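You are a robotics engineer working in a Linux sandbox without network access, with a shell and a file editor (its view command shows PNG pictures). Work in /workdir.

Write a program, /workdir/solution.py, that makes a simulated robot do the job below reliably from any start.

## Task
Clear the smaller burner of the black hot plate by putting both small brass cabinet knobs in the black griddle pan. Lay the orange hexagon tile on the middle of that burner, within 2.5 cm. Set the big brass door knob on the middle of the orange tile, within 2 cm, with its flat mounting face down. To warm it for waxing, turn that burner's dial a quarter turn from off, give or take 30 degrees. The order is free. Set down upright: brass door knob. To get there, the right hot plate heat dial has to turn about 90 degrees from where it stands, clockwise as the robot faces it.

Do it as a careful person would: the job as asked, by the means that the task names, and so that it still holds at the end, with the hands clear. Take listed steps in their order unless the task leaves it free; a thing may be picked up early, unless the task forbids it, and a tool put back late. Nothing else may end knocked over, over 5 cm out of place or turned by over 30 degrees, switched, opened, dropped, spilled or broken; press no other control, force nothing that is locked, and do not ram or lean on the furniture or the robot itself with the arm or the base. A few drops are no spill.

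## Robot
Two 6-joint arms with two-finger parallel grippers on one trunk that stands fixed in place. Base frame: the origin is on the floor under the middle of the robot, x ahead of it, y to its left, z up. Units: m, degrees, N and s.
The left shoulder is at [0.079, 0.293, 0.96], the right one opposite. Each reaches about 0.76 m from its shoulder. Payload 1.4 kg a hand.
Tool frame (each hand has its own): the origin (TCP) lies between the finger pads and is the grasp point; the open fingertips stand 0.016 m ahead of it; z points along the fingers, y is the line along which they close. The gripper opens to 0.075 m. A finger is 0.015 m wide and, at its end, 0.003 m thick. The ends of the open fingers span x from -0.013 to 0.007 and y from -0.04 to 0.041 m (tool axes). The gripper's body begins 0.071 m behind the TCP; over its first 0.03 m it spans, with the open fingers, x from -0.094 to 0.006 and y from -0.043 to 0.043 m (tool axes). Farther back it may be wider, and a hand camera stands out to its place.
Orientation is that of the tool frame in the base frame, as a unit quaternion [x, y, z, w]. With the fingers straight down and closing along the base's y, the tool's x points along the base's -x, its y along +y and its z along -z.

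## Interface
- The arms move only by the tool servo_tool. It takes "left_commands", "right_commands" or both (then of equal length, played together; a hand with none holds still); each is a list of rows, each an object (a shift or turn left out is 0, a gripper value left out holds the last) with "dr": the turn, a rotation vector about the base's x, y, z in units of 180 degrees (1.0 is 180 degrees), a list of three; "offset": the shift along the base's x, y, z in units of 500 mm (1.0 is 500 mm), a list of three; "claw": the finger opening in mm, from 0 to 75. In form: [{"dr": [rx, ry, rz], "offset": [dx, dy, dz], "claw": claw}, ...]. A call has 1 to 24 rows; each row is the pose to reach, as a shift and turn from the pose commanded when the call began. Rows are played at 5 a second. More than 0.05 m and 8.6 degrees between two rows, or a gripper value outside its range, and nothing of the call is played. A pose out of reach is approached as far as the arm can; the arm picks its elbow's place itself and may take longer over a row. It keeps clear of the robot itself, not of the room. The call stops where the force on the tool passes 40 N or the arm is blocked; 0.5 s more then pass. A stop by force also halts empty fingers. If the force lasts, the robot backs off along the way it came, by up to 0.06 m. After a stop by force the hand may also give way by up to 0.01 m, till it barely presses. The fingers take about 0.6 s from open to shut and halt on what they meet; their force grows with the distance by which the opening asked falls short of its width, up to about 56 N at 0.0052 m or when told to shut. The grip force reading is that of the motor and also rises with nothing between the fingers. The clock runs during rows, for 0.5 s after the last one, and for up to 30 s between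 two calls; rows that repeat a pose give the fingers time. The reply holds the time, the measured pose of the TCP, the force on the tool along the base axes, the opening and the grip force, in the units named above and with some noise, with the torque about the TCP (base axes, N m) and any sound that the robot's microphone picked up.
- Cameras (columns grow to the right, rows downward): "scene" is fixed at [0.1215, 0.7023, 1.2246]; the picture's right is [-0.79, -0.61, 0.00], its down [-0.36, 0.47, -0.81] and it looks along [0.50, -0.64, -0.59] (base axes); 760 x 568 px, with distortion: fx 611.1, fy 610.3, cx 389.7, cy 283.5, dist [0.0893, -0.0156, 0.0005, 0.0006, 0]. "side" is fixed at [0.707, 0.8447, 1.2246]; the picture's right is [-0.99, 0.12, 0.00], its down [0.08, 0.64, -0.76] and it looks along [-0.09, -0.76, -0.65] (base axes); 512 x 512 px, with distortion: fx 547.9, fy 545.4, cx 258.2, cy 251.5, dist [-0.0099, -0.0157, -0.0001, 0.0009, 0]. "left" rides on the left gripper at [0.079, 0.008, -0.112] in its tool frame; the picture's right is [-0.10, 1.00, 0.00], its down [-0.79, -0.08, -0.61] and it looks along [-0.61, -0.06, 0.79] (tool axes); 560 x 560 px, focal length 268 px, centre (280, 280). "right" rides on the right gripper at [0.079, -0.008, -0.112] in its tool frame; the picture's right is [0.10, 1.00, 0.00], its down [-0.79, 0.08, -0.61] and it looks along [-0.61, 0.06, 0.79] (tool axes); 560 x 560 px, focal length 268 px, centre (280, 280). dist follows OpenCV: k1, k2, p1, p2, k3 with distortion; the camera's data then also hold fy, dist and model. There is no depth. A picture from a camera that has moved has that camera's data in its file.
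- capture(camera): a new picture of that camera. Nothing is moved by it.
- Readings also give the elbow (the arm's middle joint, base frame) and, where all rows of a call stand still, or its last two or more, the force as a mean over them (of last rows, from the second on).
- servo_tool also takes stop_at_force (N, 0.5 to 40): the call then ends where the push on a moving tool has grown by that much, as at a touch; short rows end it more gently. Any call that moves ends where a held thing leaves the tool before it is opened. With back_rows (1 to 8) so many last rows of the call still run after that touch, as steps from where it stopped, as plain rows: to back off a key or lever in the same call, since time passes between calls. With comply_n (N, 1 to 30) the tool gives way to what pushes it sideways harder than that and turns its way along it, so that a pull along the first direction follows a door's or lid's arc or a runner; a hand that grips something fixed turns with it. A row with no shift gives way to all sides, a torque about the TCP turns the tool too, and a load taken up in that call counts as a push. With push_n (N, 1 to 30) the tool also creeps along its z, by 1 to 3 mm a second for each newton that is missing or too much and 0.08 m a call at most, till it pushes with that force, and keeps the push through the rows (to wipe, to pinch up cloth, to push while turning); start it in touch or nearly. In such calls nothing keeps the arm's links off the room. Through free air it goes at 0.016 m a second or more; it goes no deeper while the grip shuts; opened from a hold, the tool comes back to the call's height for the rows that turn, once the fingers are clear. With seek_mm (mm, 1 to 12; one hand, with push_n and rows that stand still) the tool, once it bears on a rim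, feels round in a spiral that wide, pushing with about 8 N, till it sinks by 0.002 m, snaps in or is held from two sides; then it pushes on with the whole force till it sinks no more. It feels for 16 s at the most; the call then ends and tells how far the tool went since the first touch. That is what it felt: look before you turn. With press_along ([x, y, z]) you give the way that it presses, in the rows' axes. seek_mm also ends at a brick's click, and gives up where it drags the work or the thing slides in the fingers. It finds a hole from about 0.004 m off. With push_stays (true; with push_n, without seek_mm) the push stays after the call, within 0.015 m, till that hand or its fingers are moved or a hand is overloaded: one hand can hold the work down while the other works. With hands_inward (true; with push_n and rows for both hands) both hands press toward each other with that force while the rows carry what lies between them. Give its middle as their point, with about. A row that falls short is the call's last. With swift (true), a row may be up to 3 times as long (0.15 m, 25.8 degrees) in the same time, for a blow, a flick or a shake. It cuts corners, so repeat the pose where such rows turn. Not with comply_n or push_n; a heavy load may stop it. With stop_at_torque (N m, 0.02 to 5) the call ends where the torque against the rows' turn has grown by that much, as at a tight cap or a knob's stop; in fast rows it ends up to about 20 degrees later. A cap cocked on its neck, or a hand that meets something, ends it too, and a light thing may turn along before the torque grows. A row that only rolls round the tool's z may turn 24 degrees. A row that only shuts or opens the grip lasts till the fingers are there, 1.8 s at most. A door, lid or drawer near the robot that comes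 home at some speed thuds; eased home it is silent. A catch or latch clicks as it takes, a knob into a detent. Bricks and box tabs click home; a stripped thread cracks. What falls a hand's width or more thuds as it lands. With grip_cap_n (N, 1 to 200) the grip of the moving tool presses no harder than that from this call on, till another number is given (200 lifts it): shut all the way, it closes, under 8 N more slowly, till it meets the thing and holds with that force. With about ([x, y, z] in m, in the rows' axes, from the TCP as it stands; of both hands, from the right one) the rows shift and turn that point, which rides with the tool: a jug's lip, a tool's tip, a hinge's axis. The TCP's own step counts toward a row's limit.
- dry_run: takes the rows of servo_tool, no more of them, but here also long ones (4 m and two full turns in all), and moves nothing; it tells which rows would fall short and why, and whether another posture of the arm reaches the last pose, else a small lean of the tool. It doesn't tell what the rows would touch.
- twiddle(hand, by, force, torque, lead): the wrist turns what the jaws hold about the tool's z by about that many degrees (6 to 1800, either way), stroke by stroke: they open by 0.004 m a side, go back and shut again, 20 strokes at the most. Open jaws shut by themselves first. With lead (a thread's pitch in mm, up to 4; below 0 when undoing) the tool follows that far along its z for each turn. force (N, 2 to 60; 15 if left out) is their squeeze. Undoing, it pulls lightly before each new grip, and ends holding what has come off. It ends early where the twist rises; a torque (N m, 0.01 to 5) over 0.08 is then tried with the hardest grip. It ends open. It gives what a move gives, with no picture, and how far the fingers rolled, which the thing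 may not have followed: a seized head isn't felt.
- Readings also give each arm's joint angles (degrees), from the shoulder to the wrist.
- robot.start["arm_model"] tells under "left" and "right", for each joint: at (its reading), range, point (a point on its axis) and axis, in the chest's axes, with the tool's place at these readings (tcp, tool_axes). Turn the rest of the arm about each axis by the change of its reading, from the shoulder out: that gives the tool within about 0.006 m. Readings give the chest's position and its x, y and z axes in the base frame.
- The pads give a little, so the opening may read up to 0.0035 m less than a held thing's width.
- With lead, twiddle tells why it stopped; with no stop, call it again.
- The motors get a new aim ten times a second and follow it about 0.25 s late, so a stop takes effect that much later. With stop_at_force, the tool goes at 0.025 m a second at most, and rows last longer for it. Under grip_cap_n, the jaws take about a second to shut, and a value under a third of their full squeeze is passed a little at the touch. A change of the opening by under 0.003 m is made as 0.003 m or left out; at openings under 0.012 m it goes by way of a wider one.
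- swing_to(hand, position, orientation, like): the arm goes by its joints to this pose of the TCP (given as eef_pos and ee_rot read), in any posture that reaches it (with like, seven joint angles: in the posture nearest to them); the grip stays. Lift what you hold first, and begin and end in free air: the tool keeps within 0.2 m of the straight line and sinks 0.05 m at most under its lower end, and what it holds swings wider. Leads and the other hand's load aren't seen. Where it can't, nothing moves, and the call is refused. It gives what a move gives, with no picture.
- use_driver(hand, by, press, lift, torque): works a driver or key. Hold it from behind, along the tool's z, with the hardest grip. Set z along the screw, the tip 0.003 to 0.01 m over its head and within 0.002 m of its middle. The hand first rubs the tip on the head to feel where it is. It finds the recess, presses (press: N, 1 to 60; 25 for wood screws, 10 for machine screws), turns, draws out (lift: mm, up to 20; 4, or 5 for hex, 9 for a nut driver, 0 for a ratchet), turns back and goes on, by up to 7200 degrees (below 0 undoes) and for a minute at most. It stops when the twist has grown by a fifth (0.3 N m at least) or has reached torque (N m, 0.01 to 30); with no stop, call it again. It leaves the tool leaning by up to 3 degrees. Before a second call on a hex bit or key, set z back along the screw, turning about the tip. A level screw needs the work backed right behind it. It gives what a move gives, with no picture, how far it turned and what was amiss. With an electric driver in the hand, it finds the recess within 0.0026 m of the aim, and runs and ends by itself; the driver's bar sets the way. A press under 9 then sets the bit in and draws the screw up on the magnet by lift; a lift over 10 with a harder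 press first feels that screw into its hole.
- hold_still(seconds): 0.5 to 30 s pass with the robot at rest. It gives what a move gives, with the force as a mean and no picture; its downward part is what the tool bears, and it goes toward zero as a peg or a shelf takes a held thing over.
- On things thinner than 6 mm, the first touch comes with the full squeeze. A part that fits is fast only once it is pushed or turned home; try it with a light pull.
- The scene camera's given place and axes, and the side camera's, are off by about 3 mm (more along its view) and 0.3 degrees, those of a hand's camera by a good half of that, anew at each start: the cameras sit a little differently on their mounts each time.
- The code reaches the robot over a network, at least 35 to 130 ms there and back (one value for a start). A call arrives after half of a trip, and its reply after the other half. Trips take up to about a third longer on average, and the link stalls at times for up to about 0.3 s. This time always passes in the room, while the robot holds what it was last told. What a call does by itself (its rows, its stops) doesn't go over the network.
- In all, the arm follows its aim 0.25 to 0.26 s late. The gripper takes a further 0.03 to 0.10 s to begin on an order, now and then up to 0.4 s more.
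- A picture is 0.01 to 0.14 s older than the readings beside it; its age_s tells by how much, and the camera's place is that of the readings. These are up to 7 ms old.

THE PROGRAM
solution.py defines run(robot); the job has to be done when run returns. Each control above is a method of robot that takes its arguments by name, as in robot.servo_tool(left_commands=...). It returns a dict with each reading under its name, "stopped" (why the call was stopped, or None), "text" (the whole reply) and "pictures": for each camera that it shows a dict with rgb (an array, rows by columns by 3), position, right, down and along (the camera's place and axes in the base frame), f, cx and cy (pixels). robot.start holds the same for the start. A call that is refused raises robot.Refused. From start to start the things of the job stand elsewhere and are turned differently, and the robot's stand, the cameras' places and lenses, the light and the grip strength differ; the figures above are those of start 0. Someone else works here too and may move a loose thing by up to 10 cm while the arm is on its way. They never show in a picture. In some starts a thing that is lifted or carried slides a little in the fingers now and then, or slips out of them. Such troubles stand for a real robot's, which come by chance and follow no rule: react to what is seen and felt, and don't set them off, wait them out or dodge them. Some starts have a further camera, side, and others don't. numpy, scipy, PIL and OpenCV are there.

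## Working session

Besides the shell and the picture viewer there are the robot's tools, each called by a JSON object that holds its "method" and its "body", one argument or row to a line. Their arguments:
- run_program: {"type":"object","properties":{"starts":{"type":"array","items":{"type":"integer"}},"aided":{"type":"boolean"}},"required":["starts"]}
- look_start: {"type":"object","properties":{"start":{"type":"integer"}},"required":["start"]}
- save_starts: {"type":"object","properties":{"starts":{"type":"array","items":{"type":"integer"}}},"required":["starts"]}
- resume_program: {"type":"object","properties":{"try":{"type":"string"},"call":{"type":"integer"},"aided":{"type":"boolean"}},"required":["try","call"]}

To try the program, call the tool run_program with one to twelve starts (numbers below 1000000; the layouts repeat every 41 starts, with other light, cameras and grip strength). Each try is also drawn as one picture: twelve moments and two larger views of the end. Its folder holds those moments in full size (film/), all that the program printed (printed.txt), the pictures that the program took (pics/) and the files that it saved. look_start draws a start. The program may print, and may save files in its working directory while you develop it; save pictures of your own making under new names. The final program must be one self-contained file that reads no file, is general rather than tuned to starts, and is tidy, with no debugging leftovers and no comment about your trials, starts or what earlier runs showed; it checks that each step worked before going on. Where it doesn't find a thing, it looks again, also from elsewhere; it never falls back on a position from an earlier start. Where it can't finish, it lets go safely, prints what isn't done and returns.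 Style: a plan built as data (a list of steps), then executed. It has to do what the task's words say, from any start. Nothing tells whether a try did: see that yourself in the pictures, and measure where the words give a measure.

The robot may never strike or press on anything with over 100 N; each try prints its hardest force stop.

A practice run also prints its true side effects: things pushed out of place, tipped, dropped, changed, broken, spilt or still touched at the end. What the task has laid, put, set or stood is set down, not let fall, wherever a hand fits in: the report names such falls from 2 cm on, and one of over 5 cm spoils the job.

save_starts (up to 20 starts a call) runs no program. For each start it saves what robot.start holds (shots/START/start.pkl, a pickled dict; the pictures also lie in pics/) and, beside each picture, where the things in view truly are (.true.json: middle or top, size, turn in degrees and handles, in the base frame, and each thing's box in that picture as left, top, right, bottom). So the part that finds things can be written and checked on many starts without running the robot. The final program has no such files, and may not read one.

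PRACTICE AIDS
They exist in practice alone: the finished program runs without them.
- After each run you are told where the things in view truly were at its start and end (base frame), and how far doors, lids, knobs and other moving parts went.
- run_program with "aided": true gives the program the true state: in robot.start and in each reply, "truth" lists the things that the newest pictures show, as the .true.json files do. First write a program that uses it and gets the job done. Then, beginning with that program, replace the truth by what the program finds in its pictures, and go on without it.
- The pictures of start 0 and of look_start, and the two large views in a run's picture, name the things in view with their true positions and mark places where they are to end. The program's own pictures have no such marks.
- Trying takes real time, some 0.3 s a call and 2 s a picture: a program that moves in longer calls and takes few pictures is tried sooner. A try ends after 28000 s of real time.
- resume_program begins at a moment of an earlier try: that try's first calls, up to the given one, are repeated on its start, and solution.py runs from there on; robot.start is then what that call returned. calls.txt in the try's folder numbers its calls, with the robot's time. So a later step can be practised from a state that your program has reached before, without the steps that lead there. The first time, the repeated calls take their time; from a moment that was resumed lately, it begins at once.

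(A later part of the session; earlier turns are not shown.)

```bash
cd /workdir/dev && cat p8.py p9.py
```

```text
# ---------------------------------------------------------------- keeping track and getting about

SURE = 0.5
LIGHT_SQUEEZE, PAD_GIVE = 6.5, 0.0035
WATCHED = {"left": [-0.06, 0.08, 0.06], "right": [-0.08, -0.12, 0.04]}


class Worker:
    """The two arms and what they know: they look, keep track of the things and get from place to place."""

    def __init__(self, robot):
        self.robot = robot
        self.arms = [Arm(robot, side) for side in SIDES]
        self.site = Site(robot, {arm.side: arm for arm in self.arms})
        self.things = make_things()
        self.tile, self.door_knob, *self.knobs = self.things
        self.box = None
        self.working = None
        self.cargo = None

    def burner(self):
        return self.site.point(BURNER_TOP * Z)

    def obstacles(self, *ignored):
        loose = [thing.solid() for thing in self.things if thing.seen() and thing not in ignored]
        return [*self.site.solids().values(), *loose, *filter(None, [self.box])]

    def supports(self, thing):
        """What a thing may rest on."""
        solids = self.site.solids()
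        tile = self.tile.solid() if self.tile.seen() and thing is not self.tile else None
        return [solids[name] for name in ("counter", "plate", "ring", "burner", "pan")] + list(filter(None, [self.box, tile]))

    def look(self, arm, afresh=False):
        """A picture from a hand's camera, which also corrects that arm's joint offsets."""
        view = self.site.view(arm.side)
        self.site.update(view, afresh)
        return view

    def fixed_views(self):
        return [self.site.view(camera) for camera in self.site.fixed]

    def survey(self, aside):
        """Find the work place from where the hands are, then more exactly from a good lookout for each of them."""
        site, fixed = self.site, self.fixed_views()
        if not site.survey(fixed, [site.view(side) for side in SIDES]):
            for arm in self.arms:
                arm.swing(PARKED + arm.offset)
            fixed = self.fixed_views()
            site.survey(fixed, [site.view(side) for side in SIDES])
        self.working, hands = self.arms[0], []
        for arm in self.arms[::-1]:
            self.go_to_lookout(arm, WATCHED[arm.side], aside)
            hands.append(site.view(arm.side))
        if not site.survey(fixed, hands):
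            raise Trouble("the hot plate was not found")
        self.observe(hands + fixed)

    def go_to_lookout(self, arm, point, aside=0):
        """Bring a hand's camera over a point in the hot plate's frame, or draw the arm in where it can't get there."""
        moves = possible(plan_lookout, [(arm, self.site.point(point), self.obstacles(), aside)])
        self.travel(moves[0] if moves else self.parking(arm))

    def confirm(self, thing, views):
        """Check a thing where it was last seen and follow it if it shows close by. A hidden one is taken to be there."""
        supports = self.supports(thing)
        middle = np.r_[thing.middle[:2], support(supports, thing.middle) + thing.rise(thing.axes)]
        for view in views:
            thing.screen(view, self.obstacles(thing))
        views = [view for view in views if thing.overlap(view, middle, thing.axes)[2] > 0.4 * thing.area(view, middle)]
        if views:
            pose, _ = thing.fit_resting(views, middle, thing.axes)
            if thing.share(views, *pose) < SURE or support(supports, pose[0]) != support(supports, middle):
                return False
            self.note(thing, pose, views)
        return True

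    def note(self, thing, pose, views):
        """Take a thing's pose as seen, and with the tile's that of the box, as long as it lies on that."""
        thing.middle, thing.axes = pose
        if thing is self.tile and abs(thing.base()[2] - self.site.pose("plate")[2] - BOX_HEIGHT) < 0.004:
            self.box = find_box(thing, views, self.box)

    def observe(self, views):
        """Confirm each thing where it was, or else search the pictures for it."""
        for thing in self.things:
            if thing.seen() and self.confirm(thing, views):
                thing.erase(views)
            else:
                thing.middle = None
        for thing in self.things:
            if not thing.seen():
                heights = [self.site.pose("plate")[2] + BOX_HEIGHT] if thing is self.tile else []
                pose, share = find(thing, views, self.supports(thing), heights)
                if share > SURE:
                    self.note(thing, pose, views)
                    thing.erase(views)

    def look_around(self, afresh):
        """Look at all things, after a mishap afresh from a good lookout. While one is missing, look from elsewhere."""
        arm = self.working
        if arm:
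            if afresh:
                self.go_to_lookout(arm, WATCHED[arm.side])
            self.observe([self.look(arm, afresh)] + self.fixed_views())
        lookouts = [(arm, point, aside) for aside in (0, 45, -45) for arm in self.arms
                    for point in ([-0.05, 0.1, 0.06], [-0.05, -0.2, 0.0])]
        for arm, point, aside in lookouts:
            if all(thing.seen() for thing in self.things):
                return
            self.go_to_lookout(arm, point, aside)
            self.observe([self.look(arm)] + self.fixed_views())

    def travel(self, move):
        """Go to the first pose of a move, with the other arm out of the way."""
        arm = move.arm
        if self.working not in (None, arm):
            self.park(self.working)
        self.working = arm
        balls = np.r_[hand_balls(arm.opening()), hand_balls(move.opening) if self.cargo is None else self.cargo]
        route = plan_route(arm, arm.solve(*move.pose(0)), balls, self.obstacles())
        arm.swing(*route, claw=move.opening if self.cargo is None else None)

    def parking(self, arm):
        watched = self.site.point(grid([-0.16, -0.08, 0.0], [-0.28, -0.2, -0.1, 0.0, 0.1, 0.24], [0.06]))
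        eyes = [self.robot.start["pictures"][camera]["position"] for camera in self.site.fixed]
        return plan_park(arm, watched, eyes, self.obstacles())

    def park(self, arm):
        self.travel(self.parking(arm))
        self.working = None

    def aim(self, thing, move):
        """Check with the hand's camera that a thing is still there, and shift the move by what the hand is off."""
        view = self.look(move.arm)
        for other in self.things:
            if other.seen() and other.colour == thing.colour and other.radius > thing.radius:
                other.erase([view])
        thing.screen(view, self.obstacles(thing))
        across = square_to(thing.middle - view.eye)
        (middle, axes), _ = thing.fit([view], lambda values: (thing.middle + values @ across, thing.axes), [0.001, 0.001])
        resting, _ = thing.fit_resting([view], thing.middle, thing.axes)
        if (thing.share([view], middle, axes) < SURE or np.linalg.norm(middle - thing.middle) > 0.01
                or flat_distance(resting[0], thing.middle) > 0.025):
            raise Trouble(f"the {thing.name} is no longer where it was")
        move.shift = middle - thing.middle

    def pinch(self, thing, grasp, move):
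        """Go to a round thing and close on it lightly and by small steps, so that the fingers don't knock it away."""
        arm = move.arm
        self.travel(move)
        self.aim(thing, move)
        arm.glide(*move.pose(1))
        self.aim(thing, move)
        arm.glide(*move.pose(2), step=0.005)
        for opening in np.arange(2 * thing.radius + 0.006, grasp.width[0] - 0.005, -0.004):
            if opening > 2 * thing.radius:
                arm.settle(*move.pose(2))
            arm.grip(opening, LIGHT_SQUEEZE)
            if arm.opening() > opening + 0.003:
                return
        raise Trouble(f"the fingers did not meet the {thing.name}")

    def drag(self, arm, thing, grasp):
        """Draw a thing that the fingertips barely reach a little nearer, and let go of it."""
        move = plan_drag(arm, thing, grasp.opening, self.obstacles(thing))
        arm.glide(*move.pose(0), step=0.002, load=grasp.weight)
        arm.glide(*move.pose(1), step=0.002, load=0, learn=False)
        thing.middle = thing.middle + move.slide
        arm.grip(grasp.opening)
        arm.glide(*move.pose(2))
        arm.glide(*move.pose(3))

    def take(self, arm, thing, grasp, middle, axes):
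        """Shut the fingers on a thing that is in this pose and lift it. Returns its pose in the tool's axes."""
        arm.grip(0, grasp.squeeze)
        if not grasp.width[0] < arm.opening() < grasp.width[1]:
            raise Trouble(f"the fingers did not get hold of the {thing.name}")
        tcp, tool = arm.pose()
        held = (middle - tcp) @ tool * [1, 0, 1], tool.T @ axes
        corners = held[0] + thing.pieces.reshape(-1, 3) @ held[1].T
        self.cargo, thing.middle = np.c_[corners, np.full(len(corners), 0.003)], None
        arm.glide(arm.goal()[0] + 0.025 * Z, step=0.004, load=grasp.weight)
        return held

    def check_hold(self, arm, thing, held, views):
        """Make sure that a thing is still held, and see how it now sits in the fingers."""
        if arm.opening() < 0.003:
            raise Trouble(f"the {thing.name} has slipped out of the fingers")
        tcp, tool = arm.pose()

        def pose_of(values):
            swung = tool @ turn(1, values[2])
            return tcp + tool @ [values[0], 0, values[1]] + swung @ held[0], swung @ held[1]

        (middle, axes), _ = thing.fit(views, pose_of, [0.001, 0.001, 2.0])
        if thing.share(views, middle, axes) < SURE:
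            return held
        return (middle - tcp) @ tool, tool.T @ axes

    def let_go(self):
        """Set down whatever the working hand holds, open it and draw it back."""
        arm, cargo, self.cargo = self.working, self.cargo, None
        if arm is None:
            return
        tcp, axes = arm.pose()
        if arm.opening() > 0.003:
            if cargo is not None:
                points = tcp + cargo[:, :3] @ axes.T
                gap = (points[:, 2] - support(self.obstacles(), points)).min()
                arm.glide(tcp - np.clip(gap, 0, 0.2) * Z, step=0.004, load=0, learn=False)
            arm.grip(min(arm.opening() + 0.02, 0.075))
        arm.load = 0
        tcp, axes = arm.goal()
        if cargo is not None or clearance(arm.base, arm.joints(), hand_balls(arm.opening()), self.obstacles()) < 0.03:
            arm.glide(tcp - 0.04 * axes[:, 2] + 0.005 * Z, learn=False)
            arm.glide(arm.goal()[0] + 0.06 * Z)


# ---------------------------------------------------------------- the job

OVERHANG_SHARE = 0.68
PUSH_SINKS = (0.001, 0.004, -0.0015, 0.007)
QUARTER_TURN = 90


class Job(Worker):
    """The steps of the job, and the checks that tell whether they are done."""

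    def __init__(self, robot):
        super().__init__(robot)
        self.nudges = 0
        self.vain_pushes = 0
        self.pushed_from = np.zeros(3)
        self.dial = 0.0

    def in_pan(self, knob):
        return knob.seen() and flat_distance(knob.middle, self.site.pose("pan")[:3]) < PAN_FLOOR_RADIUS

    def knobs_in_pan(self):
        return sum(map(self.in_pan, self.knobs))

    def tile_on_burner(self):
        return self.tile.seen() and flat_distance(self.tile.middle, self.burner()) < BURNER_RADIUS

    def tile_overhangs(self):
        return self.tile_on_burner() or self.tile.seen() and bool(self.scoops())

    def tile_centred(self):
        """The leeway grows toward the job's own when nudging does not help, or once the door knob stands on the tile."""
        leeway = np.interp(self.nudges + 5 * self.door_knob_on_tile(), [2, 6], [0.012, 0.025])
        return self.tile.seen() and flat_distance(self.tile.middle, self.burner()) < leeway

    def door_knob_on_tile(self, leeway=TILE_CORNER):
        knob = self.door_knob
        return knob.seen() and self.tile.seen() and knob.axes[2, 2] > 0.9 and flat_distance(knob.middle, self.tile.middle) < leeway

    def dial_turned(self):
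        return abs(self.dial - QUARTER_TURN) < 15

    def ledges(self):
        """For each edge of what the tile lies on: the way inward, how far the tile stands out and how far it may."""
        solids = [solid for solid in self.supports(self.tile) if len(solid.half) == 2]
        solid = min(solids, key=lambda solid: abs(solid.top - self.tile.base()[2]))
        for inward, half in zip(level(solid.heading + 90 * np.arange(4)), 2 * solid.half):
            extent = -(tile_corners(self.tile.axes) @ inward).min()
            yield inward, extent - half - (self.tile.middle - solid.centre) @ inward, OVERHANG_SHARE * extent

    def scoops(self):
        """The moves that could take the tile where it lies."""
        return possible(plan_scoop, [(arm, self.tile, inward, overhang, self.burner(), self.obstacles(self.tile))
                                     for inward, overhang, most in self.ledges() if overhang > most - 0.008 for arm in self.arms])

    def free_spots(self, thing):
        """Places for a thing's middle where it could stand for a while."""
        solids, obstacles = self.site.solids(), self.obstacles(thing)
        spots = self.site.point(grid(np.arange(-0.225, 0.06, 0.02), np.arange(-0.165, 0.14, 0.02), [0]))
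        spots[:, 2] = support(obstacles, spots)
        spots = spots[np.isin(spots[:, 2], [solids[name].top for name in ("counter", "plate", "burner")])]
        spots = spots[even(obstacles, spots, thing.radius + 0.003)]
        return spots[::len(spots) // 20 + 1] + thing.height / 2 * Z

    def carry(self, thing, grasp, goals):
        """Set a round thing down at one of the goals or where the other arm can take it on; if far off, just nearer."""
        take, put, place = plan_carry(self.arms, grasp, thing.middle, goals, self.free_spots(thing), self.obstacles(thing))
        arm = take.arm
        self.pinch(thing, grasp, take)
        by_its_edge = arm.opening() < 2 * thing.radius - PAD_GIVE
        if take.cost > (0.5 if by_its_edge else 4):
            return self.drag(arm, thing, grasp)
        held = self.take(arm, thing, grasp, thing.middle + take.shift, thing.axes)
        tool = put.axes[2]
        self.travel(Move(arm, [place + 0.025 * Z - tool @ held[0]], [tool], grasp.opening))
        held = self.check_hold(arm, thing, held, [self.look(arm)])
        lowest = (thing.pieces @ (tool @ held[1]).T)[..., 2].min()
        down = place - (thing.height / 2 + lowest) * Z - tool @ held[0]
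        arm.glide(down + 0.005 * Z, tool, step=0.005)
        arm.settle(down + 0.005 * Z, tool)
        arm.glide(down - 0.002 * Z, step=0.0015, load=0, learn=False)
        arm.grip(grasp.opening)
        self.cargo, thing.middle, thing.axes = None, place, np.eye(3)
        arm.glide(put.tcps[1] + down - put.tcps[2])
        arm.glide(put.tcps[0])

    def move_knob(self):
        waiting = [knob for knob in self.knobs if not self.in_pan(knob)]
        knob = min(needed(*waiting), key=lambda knob: self.site.local(knob.middle)[0])
        pan = self.site.pose("pan")[:3] + (PAN_FLOOR + knob.height / 2) * Z
        goals = [goal for goal in pan + np.r_[circle(0.035, count=8), circle(0.065, count=12)]
                 if all(flat_distance(goal, other.middle) > 0.05 for other in self.knobs if other.seen())]
        goals.sort(key=lambda goal: flat_distance(goal, knob.middle) + 2 * flat_distance(goal, pan))
        self.carry(knob, KNOB_GRASP, goals)

    def push(self, move):
        """Slide the tile with a planned push; if the last one did not move it, at another height."""
        self.vain_pushes += flat_distance(self.tile.middle, self.pushed_from) < 0.006
        move.tcps[1:4, 2] -= PUSH_SINKS[self.vain_pushes % len(PUSH_SINKS)]
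        arm = move.arm
        self.travel(move)
        self.aim(self.tile, move)
        arm.glide(*move.pose(1))
        arm.settle(*move.pose(1))
        arm.glide(*move.pose(2), step=0.004, learn=False)
        self.pushed_from = self.tile.middle
        arm.glide(*move.pose(3), step=0.003, learn=False)
        self.tile.middle = self.tile.middle + move.slide
        arm.glide(*move.pose(4), step=0.005, learn=False)
        arm.glide(*move.pose(5))

    def draw_tile(self):
        """The tile is too wide for the fingers, so slide it out over the handiest edge of what it lies on."""
        tile, = needed(self.tile)
        ledges = [(self.arms, tile, inward, most - overhang, most, self.burner(), self.obstacles(tile))
                  for inward, overhang, most in self.ledges() if 0.004 < most - overhang < 0.5]
        self.push(cheapest(possible(plan_draw, ledges), "slide the tile over an edge"))

    def lay_tile(self):
        """Pinch the tile by its faces where it overhangs, and lay it on the burner."""
        tile, = needed(self.tile)
        scoop = cheapest(self.scoops(), "get under the tile")
        arm = scoop.arm
        self.travel(scoop)
        self.aim(tile, scoop)
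        arm.glide(*scoop.pose(1))
        arm.settle(*scoop.pose(1))
        arm.glide(*scoop.pose(2), step=0.004)
        arm.settle(*scoop.pose(2), limit=0.01, tries=2)
        arm.glide(*scoop.pose(3), step=0.002, learn=False)
        middle, axes = tilted(tile, scoop.axes[3])
        held = self.take(arm, tile, TILE_GRASP, middle + scoop.shift, axes)
        self.travel(plan_lay(arm, scoop.axes[3], *held, self.burner(), self.obstacles()))
        held = self.check_hold(arm, tile, held, [self.look(arm)] + self.fixed_views())
        lay = plan_lay(arm, scoop.axes[3], *held, self.burner(), self.obstacles())
        self.travel(lay)
        arm.settle(*lay.pose(0))
        arm.glide(*lay.pose(1), step=0.004, learn=False)
        arm.glide(*lay.pose(2), step=0.004, claw=lay.opening, load=0, learn=False)
        self.cargo = None
        arm.glide(*lay.pose(3), step=0.004, learn=False)
        arm.glide(*lay.pose(4))

    def centre_tile(self):
        """Nudge the tile toward the burner's middle with the shut fingers."""
        tile, = needed(self.tile)
        if self.door_knob_on_tile():
            return self.carry(self.door_knob, DOOR_KNOB_GRASP, self.free_spots(self.door_knob))
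        self.nudges += 1
        miss = flat_distance(self.burner(), tile.middle)
        way, distance = level(heading_of(self.burner() - tile.middle)), min(miss - 0.003, 0.035)
        self.push(plan_nudge(self.arms, tile, way, distance, self.obstacles(tile)))

    def stand_door_knob(self):
        knob, tile = needed(self.door_knob, self.tile)
        self.carry(knob, DOOR_KNOB_GRASP, [tile.middle + (tile.height + knob.height) / 2 * Z])

    def dial_pose(self):
        return self.site.point(DIAL_FOOT), self.site.pose("plate")[3]

    def look_at_dial(self, arm):
        """Read the dial's angle with a hand's camera; an unclear picture leaves the reckoned angle."""
        view = self.look(arm)
        angle, clearness = read_dial(view, *self.dial_pose())
        if clearness > 0.45:
            self.dial += (angle - self.dial + 110) % 180 - 110

    def turn_dial(self):
        """Turn the dial by what it lacks, or by half of that where the wrist can't do more."""
        (foot, heading), reckoned = self.dial_pose(), self.dial
        move, stroke = plan_turn(self.arms, foot, heading, QUARTER_TURN - self.dial, self.obstacles())
        arm = move.arm
        self.travel(move)
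        self.look(arm)
        arm.glide(*move.pose(1))
        self.look_at_dial(arm)
        if abs(self.dial - reckoned) > 12:
            raise Trouble("the dial does not stand as reckoned")
        move.shift = self.dial_pose()[0] - foot
        arm.settle(*move.pose(1))
        arm.glide(*move.pose(2), step=0.004, learn=False)
        arm.grip(0, force=30)
        if not 0.004 < arm.opening() < DIAL_WIDTH + 0.006:
            raise Trouble("the fingers did not get hold of the dial")
        arm.follow(arm.solve(*move.pose(np.s_[3:-1])), learn=False)
        self.dial += stroke
        arm.grip(move.opening)
        arm.glide(*move.pose(-1), step=0.005, learn=False)
        self.look_at_dial(arm)
        arm.glide(arm.goal()[0] + 0.04 * Z)


def needed(*things):
    """Those of the things whose place is known; a step can't go on without them."""
    for thing in things:
        if not thing.seen():
            raise Trouble(f"the {thing.name} is nowhere to be seen")
    return things


@dataclass(frozen=True)
class Step:
    aim: str
    done: callable
    action: callable
    tries: int


PLAN = [
    Step("one cabinet knob in the pan", lambda job: job.knobs_in_pan() > 0, Job.move_knob, 6),
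    Step("both cabinet knobs in the pan", lambda job: job.knobs_in_pan() > 1, Job.move_knob, 6),
    Step("the tile drawn over an edge", Job.tile_overhangs, Job.draw_tile, 8),
    Step("the tile on the burner", Job.tile_on_burner, Job.lay_tile, 5),
    Step("the tile on the burner's middle", Job.tile_centred, Job.centre_tile, 7),
    Step("the door knob upright on the tile's middle", lambda job: job.door_knob_on_tile(0.013), Job.stand_door_knob, 7),
    Step("the dial a quarter turn from off", Job.dial_turned, Job.turn_dial, 6),
]


def attempt(action, job, *details):
    """Run an action; if it goes wrong, say so and leave the hand empty and clear."""
    try:
        action(job, *details)
        return True
    except Trouble as trouble:
        print(f"Trouble: {trouble}")
    try:
        job.let_go()
    except Trouble as trouble:
        print(f"Trouble while letting go: {trouble}")
    return False


def finish(job):
    if job.working:
        job.park(job.working)
    job.observe(job.fixed_views())


def run(robot):
    """Work on the first step of the plan that is not done, look at the result, and so on till all are done."""
    job = Job(robot)
    tries_left = {step: step.tries for step in PLAN}
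    if any(attempt(Job.survey, job, aside) for aside in (0, 30, -30)):
        went_well = True
        while True:
            attempt(Job.look_around, job, not went_well)
            if all(step.done(job) for step in PLAN):
                attempt(finish, job)
            step = next((step for step in PLAN if not step.done(job)), None)
            if step is None or not tries_left[step]:
                break
            tries_left[step] -= 1
            print(f"Next: {step.aim}")
            went_well = attempt(step.action, job)
    if job.working:
        attempt(finish, job)
    undone = [step.aim for step in PLAN if not step.done(job)]
    print("Not done: " + "; ".join(undone) if undone else "The job is done.")
```

```bash
cd /workdir/dev && cat wrap.py sm.sh lg.sh ed.py; ls /workdir
```

```text
# ---- dev logging
import time as _time
np.set_printoptions(precision=1, suppress=True, linewidth=220)
_T = {}
_NAMES = {"tile": "hexagon floor tile", "door knob": "brass door knob", "first cabinet knob": "cabinet knob", "second cabinet knob": "cabinet knob"}
class _Proxy:
    def __init__(s, r): s._r = r; s.start = r.start; s.Refused = r.Refused; s.n = 0; s.eat(r.start)
    def eat(s, reply):
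        seen = {}
        for t in reply.get('truth') or []: seen.setdefault(t['name'], []).append(t)
        for k, v in seen.items():
            if k in ('hexagon floor tile', 'brass door knob', 'cabinet knob', 'finish nail box', 'griddle pan', 'hot plate'):
                for t in v:
                    if not any(np.linalg.norm(np.subtract(t['centre'], o['centre'])) < .0025 for o in _T.get(k, [])):
                        print('      [%d] TRUE' % s.n, k, t['centre'], t.get('yaw'), t.get('tilt'))
            _T[k] = v if len(v) >= len(_T.get(k, [])) else v + [max(_T[k], key=lambda o: np.linalg.norm(np.subtract(o['centre'], v[0]['centre'])))]
    def capture(s, **k): r = s._r.capture(**k); s.n += 1; s.eat(r); return r
    def servo_tool(s, **k):
        r = s._r.servo_tool(**k); s.n += 1
        odd = [l for l in r['text'].splitlines() if not l.startswith(('clock', 'left_', 'right_', 'chest', 'left joints allow', 'right joints allow', 'stops so far'))]
        if odd:
            side = 'left' if 'left_commands' in k else 'right'
            print('      [%d] TEXT' % s.n, ' | '.join(odd)[:400], r[side + '_joint angles'], r[side + '_eef_pos'])
        return r
    def __getattr__(s, name):
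        f = getattr(s._r, name)
        def g(**k):
            r = f(**k); s.n += 1; print('      [%d] %s' % (s.n, name), ' | '.join(l for l in r['text'].splitlines() if not l.startswith(('clock', 'left_', 'right_', 'chest')))[:400]); return r
        return g
def _err(job, thing, middle=None):
    middle = thing.middle if middle is None else middle
    if middle is None: return 'LOST'
    if _NAMES[thing.name] not in _T: return str(job.site.local(middle) * 1e3)
    c = _T['right plate'][0]; R = turn(2, c['yaw'] + 90); loc = [(np.array(t['centre']) - [*c['top'][:2], .44]) @ R for t in _T[_NAMES[thing.name]]]
    e = job.site.local(middle) - loc
    return 'e' + str(e[np.linalg.norm(e, axis=1).argmin()] * 1e3)
def _hook(cls, name, after):
    f = getattr(cls, name)
    def g(*a, **k):
        r = f(*a, **k); after(r, *a, **k); return r
    setattr(cls, name, g)
def _p(*a): print('   [%d]' % _P.n, *a)
def _desc(m):
    R = m.axes[-1]; return '%s c%.1f h%d p%d i%d' % (m.arm.side, m.cost, round(heading_of(R[:, 2])), round(-np.degrees(np.arcsin(R[2, 2]))), m.index)
_hook(Worker, 'observe', lambda r, j, v: _p('observe', [x.camera for x in v], ' '.join(t.name[:4] + ' ' + _err(j, t) for t in j.things)))
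_hook(Worker, 'aim', lambda r, j, t, m: _p('aim', t.name, _err(j, t), 'shift', m.shift * 1e3, 'off', m.arm.offset))
_hook(Worker, 'travel', lambda r, j, m: _p('travel', _desc(m), 'err', (m.arm.pose()[0] - m.tcps[0]) * 1e3))
_hook(Worker, 'take', lambda r, j, a, t, *x: _p('took', t.name, r[0] * 1e3, 'w', a.opening(), 'err', (a.pose()[0] - a.goal()[0]) * 1e3))
def _held(r, j, a, t, h, v):
    tcp, tool = a.pose(); _p('held', h[0] * 1e3, '->', r[0] * 1e3, 'turn', spin_between(h[1], r[1]), 'before', _err(j, t, tcp + tool @ h[0]), 'after', _err(j, t, tcp + tool @ r[0]), 'w', a.opening())
_hook(Worker, 'check_hold', _held)
_hook(Worker, 'drag', lambda r, j, a, t, g: _p('dragged', t.name, _err(j, t)))
_hook(Arm, 'settle', lambda r, a, *x, **k: _p('settle', r * 1e3, 'sag', a.sag))
_hook(Arm, 'grip', lambda r, a, *x, **k: _p('grip', np.array(x) * [1e3, 1][:len(x)], a.opening(), 'err', (a.pose()[0] - a.goal()[0]) * 1e3, 'F', a.reading('contact_force')))
_hook(Site, 'survey', lambda r, s, *x: _p('survey', r, s.values[[0, 1, 2]] * 1e3, s.values[3].round(1), 'pan', s.local(s.pose('pan')[:3])[:2] * 1e3, 'corner', s.local(s.pose('counter')[:3])[:2] * 1e3, s.values[21:27], s.values[27:33]))
import pickle as _pk
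_U = []
def _upd(r, s, v, afresh=False):
    if r < .3 or afresh: _p('update %.2f' % r, afresh, s.arms[v.camera].offset)
    a = s.arms[v.camera]; k = SLOTS[v.camera]
    _U.append(dict(n=_P.n, side=v.camera, r=r, q=v.joints, off=a.offset.copy(), cov=s.spread[np.ix_(k, k)], sense=a.sense.copy(), load=a.load, values=s.values.copy(), replies={x: {k: w for k, w in b.reply.items() if k not in ('pictures', 'truth', 'arm_model')} for x, b in s.arms.items()})); _pk.dump(_U, open('upd.pkl', 'wb'))
    im = cv2.resize((255 * (v.rgb / 255.) ** .6 * (.6 + .4 * v.free[..., None])).astype(np.uint8), None, fx=1.5, fy=1.5, interpolation=cv2.INTER_CUBIC)
    P = s.tracer([v])(v, s.values[None])[0, :, :2]
    for u in P[v.sample(v.free, P) > 0]: cv2.circle(im, tuple(((u + .5) * 1.5).astype(int)), 1, (0, 255, 0), -1)
    cv2.imwrite('v%03d.jpg' % _P.n, im[::-1, ::-1, ::-1])
_hook(Site, 'update', _upd)
_rd = read_dial
def read_dial(*a):
    r = _rd(*a); t = _T.get('right hot plate heat dial'); _p('dial', np.array(r) * [1, 100], t and round(210 - t[0]['now'], 1)); return r
_run = run
def run(robot):
    global _P
    _P = _Proxy(robot); t0 = _time.process_time(); _run(_P); print('cpu', round(_time.process_time() - t0))
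_run1 = run
def run(robot):
    _run1(robot); print(' ' * 2500)
#!/bin/bash
# sm.sh run-prefix : one line of steps for each start
for d in /workdir/runs/$1_*; do echo "$(basename $d): $(grep -E '^(Next|Trouble|Not done|The job|Traceback|[A-Za-z]*Error)|dragged' $d/printed.txt | sed -E 's/Next: one.*/K1/; s/Next: both.*/K2/; s/Next: the tile drawn.*/draw/; s/Next: the tile on the burner$/lay/; s/Next: the tile on the burner.s.*/nudge/; s/Next: the door.*/door/; s/Next: the dial.*/dial/; s/.*dragged.*/(drag)/; s/Trouble: (.{0,70}).*/{\1}/; s/The job is done./DONE/' | tr '\n' ' ' | cut -c1-700)"; done
#!/bin/bash
# lg.sh run [from-regex] [to-regex]
grep -vE '^\s*$|TEXT stops so far: [0-9]+, the hardest at [0-9]+ N \[' /workdir/runs/$1/printed.txt | cut -c1-190 | sed -n "/${2:-.}/,/${3:-^cpu}/p"
def ed(f, *pairs):
    s = open('/workdir/dev/' + f).read()
    for a, b in zip(pairs[::2], pairs[1::2]):
        assert s.count(a) == 1, (f, s.count(a), a)
        s = s.replace(a, b)
    open('/workdir/dev/' + f, 'w').write(s)
dev
pics
runs
shots
solution.py
start0
```

{"method": "run_program", "body": {
  "starts": [97,83,106,116,105,103,101,20,9,107,120,117],
  "aided": true
}}

```text
start 97: the program ran to its end; ended at 331 s after 157 calls; force stops 0; side effects: none; picture: runs/036_start97/film.png
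truly, at the start (base frame, m): cabinet knob middle [0.54, 0.03, 0.527], turned 180.0 degrees; griddle pan middle [0.636, 0.217, 0.537], turned -30.0 degrees; cabinet knob middle [0.6, 0.05, 0.527], turned 180.0 degrees; hexagon floor tile middle [0.45, -0.22, 0.493], turned 180.0 degrees; right plate top [0.59, 0.015, 0.515], turned -90.0 degrees; brass door knob middle [0.577, -0.22, 0.472], turned 92.0 degrees; right hot plate heat dial middle [0.449, 0.015, 0.479], turned to 210.0 degrees (shut 210.0, open 0.0); soda cup middle [0.48, -0.475, 0.815], turned 180.0 degrees; finish nail box middle [0.45, -0.22, 0.465], turned 180.0 degrees; takeout box middle [0.65, -0.51, 0.77], turned -90.0 degrees; left hot plate heat dial middle [0.449, 0.265, 0.479], turned to 210.0 degrees (shut 210.0, open 0.0); hot plate middle [0.585, 0.14, 0.477], turned -90.0 degrees; microwave door middle [0.398, -0.614, 0.591], turned to 0.0 degrees (shut 0.0, open 100.0)
truly, at the end (base frame, m): cabinet knob middle [0.572, 0.219, 0.532], turned -160.0 degrees; griddle pan middle [0.636, 0.217, 0.537], turned -30.0 degrees; cabinet knob middle [0.543, 0.254, 0.532], turned -163.0 degrees; hexagon floor tile middle [0.596, 0.019, 0.518], turned -127.0 degrees; right plate top [0.589, 0.015, 0.515], turned -90.0 degrees; brass door knob middle [0.592, 0.017, 0.554], turned 114.0 degrees; right hot plate heat dial middle [0.448, 0.015, 0.479], turned to 121.1 degrees (shut 210.0, open 0.0); soda cup middle [0.48, -0.475, 0.815], turned 180.0 degrees
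truly, parts that move: right hot plate heat dial turns from 210 (shut) to 0 (open) degrees: 210 at the start, 121.1 to 210 on the way, 121.1 at the end; left hot plate heat dial turns from 210 (shut) to 0 (open) degrees: 210 at the start, 210 to 210 on the way, 210 at the end; microwave door turns from 0 (shut) to 100 (open) degrees: 0 at the start, 0 to 0 on the way, 0 at the end

start 83: the program ran to its end; ended at 556 s after 293 calls; force stops 0; side effects: none; picture: runs/036_start83/film.png
truly, at the start (base frame, m): cabinet knob middle [0.467, 0.226, 0.527], turned -135.0 degrees; griddle pan middle [0.402, 0.426, 0.537], turned 15.0 degrees; cabinet knob middle [0.495, 0.283, 0.527], turned -135.0 degrees; hexagon floor tile middle [0.58, -0.014, 0.493], turned -135.0 degrees; right plate top [0.513, 0.251, 0.515], turned -45.0 degrees; brass door knob middle [0.655, 0.095, 0.472], turned -87.0 degrees; right hot plate heat dial middle [0.413, 0.151, 0.479], turned to 210.0 degrees (shut 210.0, open 0.0); hot plate middle [0.421, 0.336, 0.477], turned -45.0 degrees; left hot plate heat dial middle [0.236, 0.328, 0.479], turned to 210.0 degrees (shut 210.0, open 0.0)
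truly, at the end (base frame, m): cabinet knob middle [0.364, 0.407, 0.532], turned -105.0 degrees; griddle pan middle [0.402, 0.426, 0.537], turned 15.0 degrees; cabinet knob middle [0.363, 0.464, 0.532], turned -119.0 degrees; hexagon floor tile middle [0.519, 0.254, 0.518], turned -90.0 degrees; right plate top [0.513, 0.251, 0.515], turned -45.0 degrees; brass door knob middle [0.522, 0.255, 0.554], turned -57.0 degrees; right hot plate heat dial middle [0.413, 0.151, 0.479], turned to 105.4 degrees (shut 210.0, open 0.0)
truly, parts that move: right hot plate heat dial turns from 210 (shut) to 0 (open) degrees: 210 at the start, 105.4 to 210 on the way, 105.4 at the end; left hot plate heat dial turns from 210 (shut) to 0 (open) degrees: 210 at the start, 210 to 210 on the way, 210 at the end; microwave door turns from 0 (shut) to 100 (open) degrees: 0 at the start, 0 to 0 on the way, 0 at the end

start 106: the program ran to its end; ended at 395 s after 187 calls; force stops 0; side effects: none; picture: runs/036_start106/film.png
truly, at the start (base frame, m): cabinet knob middle [0.54, 0.18, 0.527], turned 180.0 degrees; griddle pan middle [0.636, 0.367, 0.537], turned -30.0 degrees; cabinet knob middle [0.6, 0.2, 0.527], turned 180.0 degrees; hexagon floor tile middle [0.45, -0.07, 0.493], turned 180.0 degrees; right plate top [0.59, 0.165, 0.515], turned -90.0 degrees; brass door knob middle [0.573, -0.089, 0.472], turned 151.0 degrees; right hot plate heat dial middle [0.449, 0.165, 0.479], turned to 210.0 degrees (shut 210.0, open 0.0); soda cup middle [0.48, -0.325, 0.815], turned 180.0 degrees; finish nail box middle [0.45, -0.07, 0.465], turned 180.0 degrees; takeout box middle [0.65, -0.36, 0.77], turned -90.0 degrees; left hot plate heat dial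 middle [0.449, 0.415, 0.479], turned to 210.0 degrees (shut 210.0, open 0.0); microwave door middle [0.398, -0.464, 0.591], turned to 0.0 degrees (shut 0.0, open 100.0); hot plate middle [0.585, 0.29, 0.477], turned -90.0 degrees
truly, at the end (base frame, m): cabinet knob middle [0.572, 0.368, 0.532], turned -156.0 degrees; griddle pan middle [0.635, 0.366, 0.537], turned -30.0 degrees; cabinet knob middle [0.537, 0.403, 0.532], turned -138.0 degrees; hexagon floor tile middle [0.592, 0.162, 0.518], turned -160.0 degrees; right plate top [0.59, 0.164, 0.515], turned -90.0 degrees; brass door knob middle [0.591, 0.161, 0.554], turned -161.0 degrees; right hot plate heat dial middle [0.448, 0.164, 0.479], turned to 118.9 degrees (shut 210.0, open 0.0); soda cup middle [0.48, -0.325, 0.815], turned 180.0 degrees; takeout box middle [0.52, -0.54, 0.76], turned -90.0 degrees; microwave door middle [0.398, -0.464, 0.591], turned to 0.0 degrees (shut 0.0, open 100.0); takeout box middle [0.65, -0.36, 0.77], turned -90.0 degrees
truly, parts that move: right hot plate heat dial turns from 210 (shut) to 0 (open) degrees: 210 at the start, 118.9 to 210 on the way, 118.9 at the end; left hot plate heat dial turns from 210 (shut) to 0 (open) degrees: 210 at the start, 210 to 210 on the way, 210 at the end; microwave door turns from 0 (shut) to 100 (open) degrees: 0 at the start, 0 to 0 on the way, 0 at the end

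start 116: the program ran to its end; ended at 337 s after 160 calls; force stops 0; side effects: none; picture: runs/036_start116/film.png
truly, at the start (base frame, m): cabinet knob middle [0.49, -0.07, 0.527], turned -180.0 degrees; griddle pan middle [0.586, 0.117, 0.537], turned -30.0 degrees; cabinet knob middle [0.55, -0.05, 0.527], turned -180.0 degrees; hexagon floor tile middle [0.4, -0.32, 0.493], turned 180.0 degrees; right plate top [0.54, -0.085, 0.515], turned -90.0 degrees; brass door knob middle [0.531, -0.352, 0.472], turned -165.0 degrees; right hot plate heat dial middle [0.399, -0.085, 0.479], turned to 210.0 degrees (shut 210.0, open 0.0); soda cup middle [0.43, -0.575, 0.815], turned 180.0 degrees; finish nail box middle [0.4, -0.32, 0.465], turned 180.0 degrees; takeout box middle [0.6, -0.61, 0.77], turned -90.0 degrees; left hot plate heat dial middle [0.399, 0.165, 0.479], turned to 210.0 degrees (shut 210.0, open 0.0); hot plate middle [0.535, 0.04, 0.477], turned -90.0 degrees; microwave door middle [0.348, -0.714, 0.591], turned to 0.0 degrees (shut 0.0, open 100.0)
truly, at the end (base frame, m): cabinet knob middle [0.523, 0.12, 0.532], turned -157.0 degrees; griddle pan middle [0.586, 0.117, 0.537], turned -30.0 degrees; cabinet knob middle [0.487, 0.154, 0.532], turned -164.0 degrees; hexagon floor tile middle [0.543, -0.083, 0.518], turned 172.0 degrees; right plate top [0.54, -0.085, 0.515], turned -90.0 degrees; brass door knob middle [0.544, -0.08, 0.554], turned -134.0 degrees; right hot plate heat dial middle [0.399, -0.085, 0.479], turned to 119.0 degrees (shut 210.0, open 0.0); soda cup middle [0.43, -0.575, 0.815], turned 180.0 degrees
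truly, parts that move: right hot plate heat dial turns from 210 (shut) to 0 (open) degrees: 210 at the start, 119 to 210 on the way, 119 at the end; left hot plate heat dial turns from 210 (shut) to 0 (open) degrees: 210 at the start, 210 to 210 on the way, 210 at the end; microwave door turns from 0 (shut) to 100 (open) degrees: 0 at the start, 0 to 0 on the way, 0 at the end

start 105: the program ran to its end; ended at 353 s after 167 calls; force stops 0; side effects: none; picture: runs/036_start105/film.png
truly, at the start (base frame, m): cabinet knob middle [0.59, -0.07, 0.527], turned 180.0 degrees; griddle pan middle [0.686, 0.117, 0.537], turned -30.0 degrees; cabinet knob middle [0.65, -0.05, 0.527], turned 180.0 degrees; hexagon floor tile middle [0.5, -0.32, 0.493], turned 180.0 degrees; right plate top [0.64, -0.085, 0.515], turned -90.0 degrees; brass door knob middle [0.638, -0.331, 0.472], turned -139.0 degrees; right hot plate heat dial middle [0.499, -0.085, 0.479], turned to 210.0 degrees (shut 210.0, open 0.0); soda cup middle [0.53, -0.575, 0.815], turned 180.0 degrees; finish nail box middle [0.5, -0.32, 0.465], turned 180.0 degrees; left hot plate heat dial middle [0.499, 0.165, 0.479], turned to 210.0 degrees (shut 210.0, open 0.0)
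truly, at the end (base frame, m): cabinet knob middle [0.564, 0.124, 0.532], turned -163.0 degrees; griddle pan middle [0.686, 0.117, 0.537], turned -30.0 degrees; cabinet knob middle [0.624, 0.117, 0.532], turned -143.0 degrees; hexagon floor tile middle [0.643, -0.08, 0.518], turned 167.0 degrees; right plate top [0.64, -0.085, 0.515], turned -90.0 degrees; brass door knob middle [0.645, -0.078, 0.554], turned -115.0 degrees; right hot plate heat dial middle [0.498, -0.085, 0.479], turned to 119.0 degrees (shut 210.0, open 0.0); soda cup middle [0.53, -0.575, 0.815], turned 180.0 degrees
truly, parts that move: right hot plate heat dial turns from 210 (shut) to 0 (open) degrees: 210 at the start, 119 to 210 on the way, 119 at the end; left hot plate heat dial turns from 210 (shut) to 0 (open) degrees: 210 at the start, 210 to 210 on the way, 210 at the end; microwave door turns from 0 (shut) to 100 (open) degrees: 0 at the start, 0 to 0 on the way, 0 at the end

start 103: the program ran to its end; ended at 248 s after 112 calls; force stops 0; side effects: griddle pan was pushed out of place; picture: runs/036_start103/film.png
truly, at the start (base frame, m): cabinet knob middle [0.59, -0.02, 0.527], turned 180.0 degrees; griddle pan middle [0.686, 0.167, 0.537], turned -30.0 degrees; cabinet knob middle [0.65, 0.0, 0.527], turned 180.0 degrees; hexagon floor tile middle [0.5, -0.27, 0.493], turned 180.0 degrees; right plate top [0.64, -0.035, 0.515], turned -90.0 degrees; brass door knob middle [0.594, -0.27, 0.472], turned -1.0 degrees; right hot plate heat dial middle [0.499, -0.035, 0.479], turned to 210.0 degrees (shut 210.0, open 0.0); soda cup middle [0.53, -0.525, 0.815], turned 180.0 degrees; left hot plate heat dial middle [0.499, 0.215, 0.479], turned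 to 210.0 degrees (shut 210.0, open 0.0); finish nail box middle [0.5, -0.27, 0.465], turned 180.0 degrees; hot plate middle [0.635, 0.09, 0.477], turned -90.0 degrees
truly, at the end (base frame, m): cabinet knob middle [0.692, 0.283, 0.533], turned 147.0 degrees; griddle pan middle [0.736, 0.229, 0.537], turned -81.0 degrees; cabinet knob middle [0.601, 0.228, 0.527], turned -165.0 degrees; hexagon floor tile middle [0.5, -0.27, 0.493], turned 180.0 degrees; right plate top [0.64, -0.035, 0.515], turned -90.0 degrees; brass door knob middle [0.594, -0.27, 0.472], turned -1.0 degrees; right hot plate heat dial middle [0.499, -0.035, 0.479], turned to 210.0 degrees (shut 210.0, open 0.0); soda cup middle [0.53, -0.525, 0.815], turned 180.0 degrees
truly, parts that move: right hot plate heat dial turns from 210 (shut) to 0 (open) degrees: 210 at the start, 210 to 210 on the way, 210 at the end; left hot plate heat dial turns from 210 (shut) to 0 (open) degrees: 210 at the start, 210 to 210 on the way, 210 at the end

start 101: the program ran to its end; ended at 380 s after 191 calls; force stops 0; side effects: none; picture: runs/036_start101/film.png
truly, at the start (base frame, m): cabinet knob middle [0.59, 0.03, 0.527], turned 180.0 degrees; griddle pan middle [0.686, 0.217, 0.537], turned -30.0 degrees; cabinet knob middle [0.65, 0.05, 0.527], turned 180.0 degrees; hexagon floor tile middle [0.5, -0.22, 0.493], turned 180.0 degrees; right plate top [0.64, 0.015, 0.515], turned -90.0 degrees; brass door knob middle [0.608, -0.191, 0.472], turned 103.0 degrees; right hot plate heat dial middle [0.499, 0.015, 0.479], turned to 210.0 degrees (shut 210.0, open 0.0); soda cup middle [0.53, -0.475, 0.815], turned 180.0 degrees; left hot plate heat dial middle [0.499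, 0.265, 0.479], turned to 210.0 degrees (shut 210.0, open 0.0); hot plate middle [0.635, 0.14, 0.477], turned -90.0 degrees; finish nail box middle [0.5, -0.22, 0.465], turned 180.0 degrees
truly, at the end (base frame, m): cabinet knob middle [0.621, 0.217, 0.532], turned -153.0 degrees; griddle pan middle [0.685, 0.216, 0.537], turned -30.0 degrees; cabinet knob middle [0.583, 0.256, 0.532], turned -161.0 degrees; hexagon floor tile middle [0.644, 0.017, 0.518], turned -127.0 degrees; right plate top [0.639, 0.015, 0.515], turned -90.0 degrees; brass door knob middle [0.644, 0.015, 0.554], turned 141.0 degrees; right hot plate heat dial middle [0.498, 0.015, 0.479], turned to 121.1 degrees (shut 210.0, open 0.0); soda cup middle [0.53, -0.475, 0.815], turned 180.0 degrees
truly, parts that move: right hot plate heat dial turns from 210 (shut) to 0 (open) degrees: 210 at the start, 121.1 to 210 on the way, 121.1 at the end; left hot plate heat dial turns from 210 (shut) to 0 (open) degrees: 210 at the start, 210 to 210 on the way, 210 at the end; microwave door turns from 0 (shut) to 100 (open) degrees: 0 at the start, 0 to 0 on the way, 0 at the end

start 20: the program ran to its end; ended at 270 s after 135 calls; force stops 0; side effects: none; picture: runs/036_start20/film.png
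truly, at the start (base frame, m): cabinet knob middle [0.64, 0.08, 0.527], turned 180.0 degrees; griddle pan middle [0.736, 0.267, 0.537], turned -30.0 degrees; cabinet knob middle [0.7, 0.1, 0.527], turned 180.0 degrees; hexagon floor tile middle [0.55, -0.17, 0.493], turned 180.0 degrees; right plate top [0.69, 0.065, 0.515], turned -90.0 degrees; brass door knob middle [0.687, -0.189, 0.472], turned -136.0 degrees; right hot plate heat dial middle [0.549, 0.065, 0.479], turned to 210.0 degrees (shut 210.0, open 0.0); soda cup middle [0.58, -0.425, 0.815], turned 180.0 degrees; finish nail box middle [0.55, -0.17, 0.465], turned 180.0 degrees; left hot plate heat dial middle [0.549, 0.315, 0.479], turned to 210.0 degrees (shut 210.0, open 0.0); hot plate middle [0.685, 0.19, 0.477], turned -90.0 degrees; takeout box middle [0.75, -0.46, 0.77], turned -90.0 degrees
truly, at the end (base frame, m): cabinet knob middle [0.716, 0.044, 0.527], turned 174.0 degrees; griddle pan middle [0.736, 0.267, 0.537], turned -30.0 degrees; cabinet knob middle [0.708, 0.094, 0.527], turned 178.0 degrees; hexagon floor tile middle [0.55, -0.17, 0.493], turned 180.0 degrees; right plate top [0.69, 0.065, 0.515], turned -90.0 degrees; brass door knob middle [0.687, -0.189, 0.472], turned -136.0 degrees; right hot plate heat dial middle [0.549, 0.065, 0.479], turned to 210.0 degrees (shut 210.0, open 0.0); soda cup middle [0.58, -0.425, 0.815], turned 180.0 degrees
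truly, parts that move: right hot plate heat dial turns from 210 (shut) to 0 (open) degrees: 210 at the start, 210 to 210 on the way, 210 at the end; left hot plate heat dial turns from 210 (shut) to 0 (open) degrees: 210 at the start, 210 to 210 on the way, 210 at the end

start 9: the program ran to its end; ended at 370 s after 169 calls; force stops 0; side effects: none; picture: runs/036_start9/film.png
truly, at the start (base frame, m): cabinet knob middle [0.49, 0.13, 0.527], turned 180.0 degrees; griddle pan middle [0.586, 0.317, 0.537], turned -30.0 degrees; cabinet knob middle [0.55, 0.15, 0.527], turned 180.0 degrees; hexagon floor tile middle [0.4, -0.12, 0.493], turned 180.0 degrees; right plate top [0.54, 0.115, 0.515], turned -90.0 degrees; brass door knob middle [0.498, -0.176, 0.472], turned 70.0 degrees; right hot plate heat dial middle [0.399, 0.115, 0.479], turned to 210.0 degrees (shut 210.0, open 0.0); soda cup middle [0.43, -0.375, 0.815], turned 180.0 degrees; finish nail box middle [0.4, -0.12, 0.465], turned 180.0 degrees; takeout box middle [0.6, -0.41, 0.77], turned -90.0 degrees; hot plate middle [0.535, 0.24, 0.477], turned -90.0 degrees; left hot plate heat dial middle [0.399, 0.365, 0.479], turned to 210.0 degrees (shut 210.0, open 0.0); microwave door middle [0.348, -0.514, 0.591], turned to 0.0 degrees (shut 0.0, open 100.0)
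truly, at the end (base frame, m): cabinet knob middle [0.52, 0.32, 0.532], turned -156.0 degrees; griddle pan middle [0.586, 0.317, 0.537], turned -30.0 degrees; cabinet knob middle [0.496, 0.377, 0.532], turned -150.0 degrees; hexagon floor tile middle [0.544, 0.116, 0.518], turned -112.0 degrees; right plate top [0.54, 0.115, 0.515], turned -90.0 degrees; brass door knob middle [0.544, 0.115, 0.554], turned 95.0 degrees; right hot plate heat dial middle [0.398, 0.115, 0.479], turned to 117.1 degrees (shut 210.0, open 0.0); soda cup middle [0.43, -0.375, 0.815], turned 180.0 degrees; takeout box middle [0.47, -0.59, 0.76], turned -90.0 degrees; takeout box middle [0.6, -0.41, 0.77], turned -90.0 degrees; microwave door middle [0.348, -0.514, 0.591], turned to 0.0 degrees (shut 0.0, open 100.0)
truly, parts that move: right hot plate heat dial turns from 210 (shut) to 0 (open) degrees: 210 at the start, 117.1 to 210 on the way, 117.1 at the end; left hot plate heat dial turns from 210 (shut) to 0 (open) degrees: 210 at the start, 210 to 210 on the way, 210 at the end; microwave door turns from 0 (shut) to 100 (open) degrees: 0 at the start, 0 to 0 on the way, 0 at the end

start 107: the program ran to its end; ended at 353 s after 167 calls; force stops 0; side effects: none; picture: runs/036_start107/film.png
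truly, at the start (base frame, m): cabinet knob middle [0.59, 0.13, 0.527], turned 180.0 degrees; griddle pan middle [0.686, 0.317, 0.537], turned -30.0 degrees; cabinet knob middle [0.65, 0.15, 0.527], turned 180.0 degrees; hexagon floor tile middle [0.5, -0.12, 0.493], turned 180.0 degrees; right plate top [0.64, 0.115, 0.515], turned -90.0 degrees; brass door knob middle [0.623, -0.15, 0.472], turned 165.0 degrees; right hot plate heat dial middle [0.499, 0.115, 0.479], turned to 210.0 degrees (shut 210.0, open 0.0); soda cup middle [0.53, -0.375, 0.815], turned 180.0 degrees; left hot plate heat dial middle [0.499, 0.365, 0.479], turned to 210.0 degrees (shut 210.0, open 0.0); hot plate middle [0.635, 0.24, 0.477], turned -90.0 degrees; finish nail box middle [0.5, -0.12, 0.465], turned 180.0 degrees; takeout box middle [0.7, -0.41, 0.77], turned -90.0 degrees
truly, at the end (base frame, m): cabinet knob middle [0.623, 0.318, 0.532], turned -160.0 degrees; griddle pan middle [0.686, 0.317, 0.537], turned -30.0 degrees; cabinet knob middle [0.588, 0.354, 0.532], turned -159.0 degrees; hexagon floor tile middle [0.646, 0.115, 0.518], turned -164.0 degrees; right plate top [0.64, 0.115, 0.515], turned -90.0 degrees; brass door knob middle [0.645, 0.114, 0.554], turned -149.0 degrees; right hot plate heat dial middle [0.498, 0.115, 0.479], turned to 120.9 degrees (shut 210.0, open 0.0); soda cup middle [0.53, -0.375, 0.815], turned 180.0 degrees; microwave door middle [0.448, -0.514, 0.591], turned to 0.0 degrees (shut 0.0, open 100.0); takeout box middle [0.57, -0.59, 0.76], turned -90.0 degrees
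truly, parts that move: right hot plate heat dial turns from 210 (shut) to 0 (open) degrees: 210 at the start, 120.9 to 210 on the way, 120.9 at the end; left hot plate heat dial turns from 210 (shut) to 0 (open) degrees: 210 at the start, 210 to 210 on the way, 210 at the end; microwave door turns from 0 (shut) to 100 (open) degrees: 0 at the start, 0 to 0 on the way, 0 at the end

start 120: the program ran to its end; ended at 401 s after 201 calls; force stops 0; side effects: none; picture: runs/036_start120/film.png
truly, at the start (base frame, m): cabinet knob middle [0.54, 0.08, 0.527], turned 180.0 degrees; griddle pan middle [0.636, 0.267, 0.537], turned -30.0 degrees; cabinet knob middle [0.6, 0.1, 0.527], turned 180.0 degrees; hexagon floor tile middle [0.45, -0.17, 0.493], turned 180.0 degrees; right plate top [0.59, 0.065, 0.515], turned -90.0 degrees; brass door knob middle [0.575, -0.128, 0.472], turned 161.0 degrees; right hot plate heat dial middle [0.449, 0.065, 0.479], turned to 210.0 degrees (shut 210.0, open 0.0); soda cup middle [0.48, -0.425, 0.815], turned 180.0 degrees; finish nail box middle [0.45, -0.17, 0.465], turned 180.0 degrees; left hot plate heat dial middle [0.449, 0.315, 0.479], turned to 210.0 degrees (shut 210.0, open 0.0); hot plate middle [0.585, 0.19, 0.477], turned -90.0 degrees; takeout box middle [0.65, -0.46, 0.77], turned -90.0 degrees
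truly, at the end (base frame, m): cabinet knob middle [0.572, 0.268, 0.532], turned -159.0 degrees; griddle pan middle [0.636, 0.267, 0.537], turned -30.0 degrees; cabinet knob middle [0.541, 0.303, 0.532], turned -158.0 degrees; hexagon floor tile middle [0.596, 0.066, 0.518], turned -134.0 degrees; right plate top [0.59, 0.065, 0.515], turned -90.0 degrees; brass door knob middle [0.598, 0.063, 0.554], turned -158.0 degrees; right hot plate heat dial middle [0.448, 0.065, 0.479], turned to 114.3 degrees (shut 210.0, open 0.0); soda cup middle [0.48, -0.425, 0.815], turned 180.0 degrees
truly, parts that move: right hot plate heat dial turns from 210 (shut) to 0 (open) degrees: 210 at the start, 114.2 to 210 on the way, 114.3 at the end; left hot plate heat dial turns from 210 (shut) to 0 (open) degrees: 210 at the start, 210 to 210 on the way, 210 at the end; microwave door turns from 0 (shut) to 100 (open) degrees: 0 at the start, 0 to 0 on the way, 0 at the end

start 117: the program ran to its end; ended at 493 s after 251 calls; force stops 0; side effects: none; picture: runs/036_start117/film.png
truly, at the start (base frame, m): cabinet knob middle [0.59, -0.02, 0.527], turned 180.0 degrees; griddle pan middle [0.686, 0.167, 0.537], turned -30.0 degrees; cabinet knob middle [0.65, 0.0, 0.527], turned 180.0 degrees; hexagon floor tile middle [0.5, -0.27, 0.493], turned 180.0 degrees; right plate top [0.64, -0.035, 0.515], turned -90.0 degrees; brass door knob middle [0.634, -0.237, 0.472], turned 24.0 degrees; right hot plate heat dial middle [0.499, -0.035, 0.479], turned to 210.0 degrees (shut 210.0, open 0.0); soda cup middle [0.53, -0.525, 0.815], turned 180.0 degrees; finish nail box middle [0.5, -0.27, 0.465], turned 180.0 degrees; takeout box middle [0.7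, -0.56, 0.77], turned -90.0 degrees; left hot plate heat dial middle [0.499, 0.215, 0.479], turned to 210.0 degrees (shut 210.0, open 0.0); microwave door middle [0.448, -0.664, 0.591], turned to 0.0 degrees (shut 0.0, open 100.0)
truly, at the end (base frame, m): cabinet knob middle [0.594, 0.181, 0.532], turned -124.0 degrees; griddle pan middle [0.686, 0.167, 0.537], turned -30.0 degrees; cabinet knob middle [0.624, 0.241, 0.532], turned -164.0 degrees; hexagon floor tile middle [0.644, -0.032, 0.518], turned -130.0 degrees; right plate top [0.639, -0.035, 0.515], turned -90.0 degrees; brass door knob middle [0.644, -0.03, 0.554], turned 57.0 degrees; right hot plate heat dial middle [0.498, -0.035, 0.479], turned to 121.2 degrees (shut 210.0, open 0.0); soda cup middle [0.53, -0.525, 0.815], turned 180.0 degrees
truly, parts that move: right hot plate heat dial turns from 210 (shut) to 0 (open) degrees: 210 at the start, 121.2 to 210 on the way, 121.2 at the end; left hot plate heat dial turns from 210 (shut) to 0 (open) degrees: 210 at the start, 210 to 210 on the way, 210 at the end; microwave door turns from 0 (shut) to 100 (open) degrees: 0 at the start, 0 to 0 on the way, 0 at the end
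```

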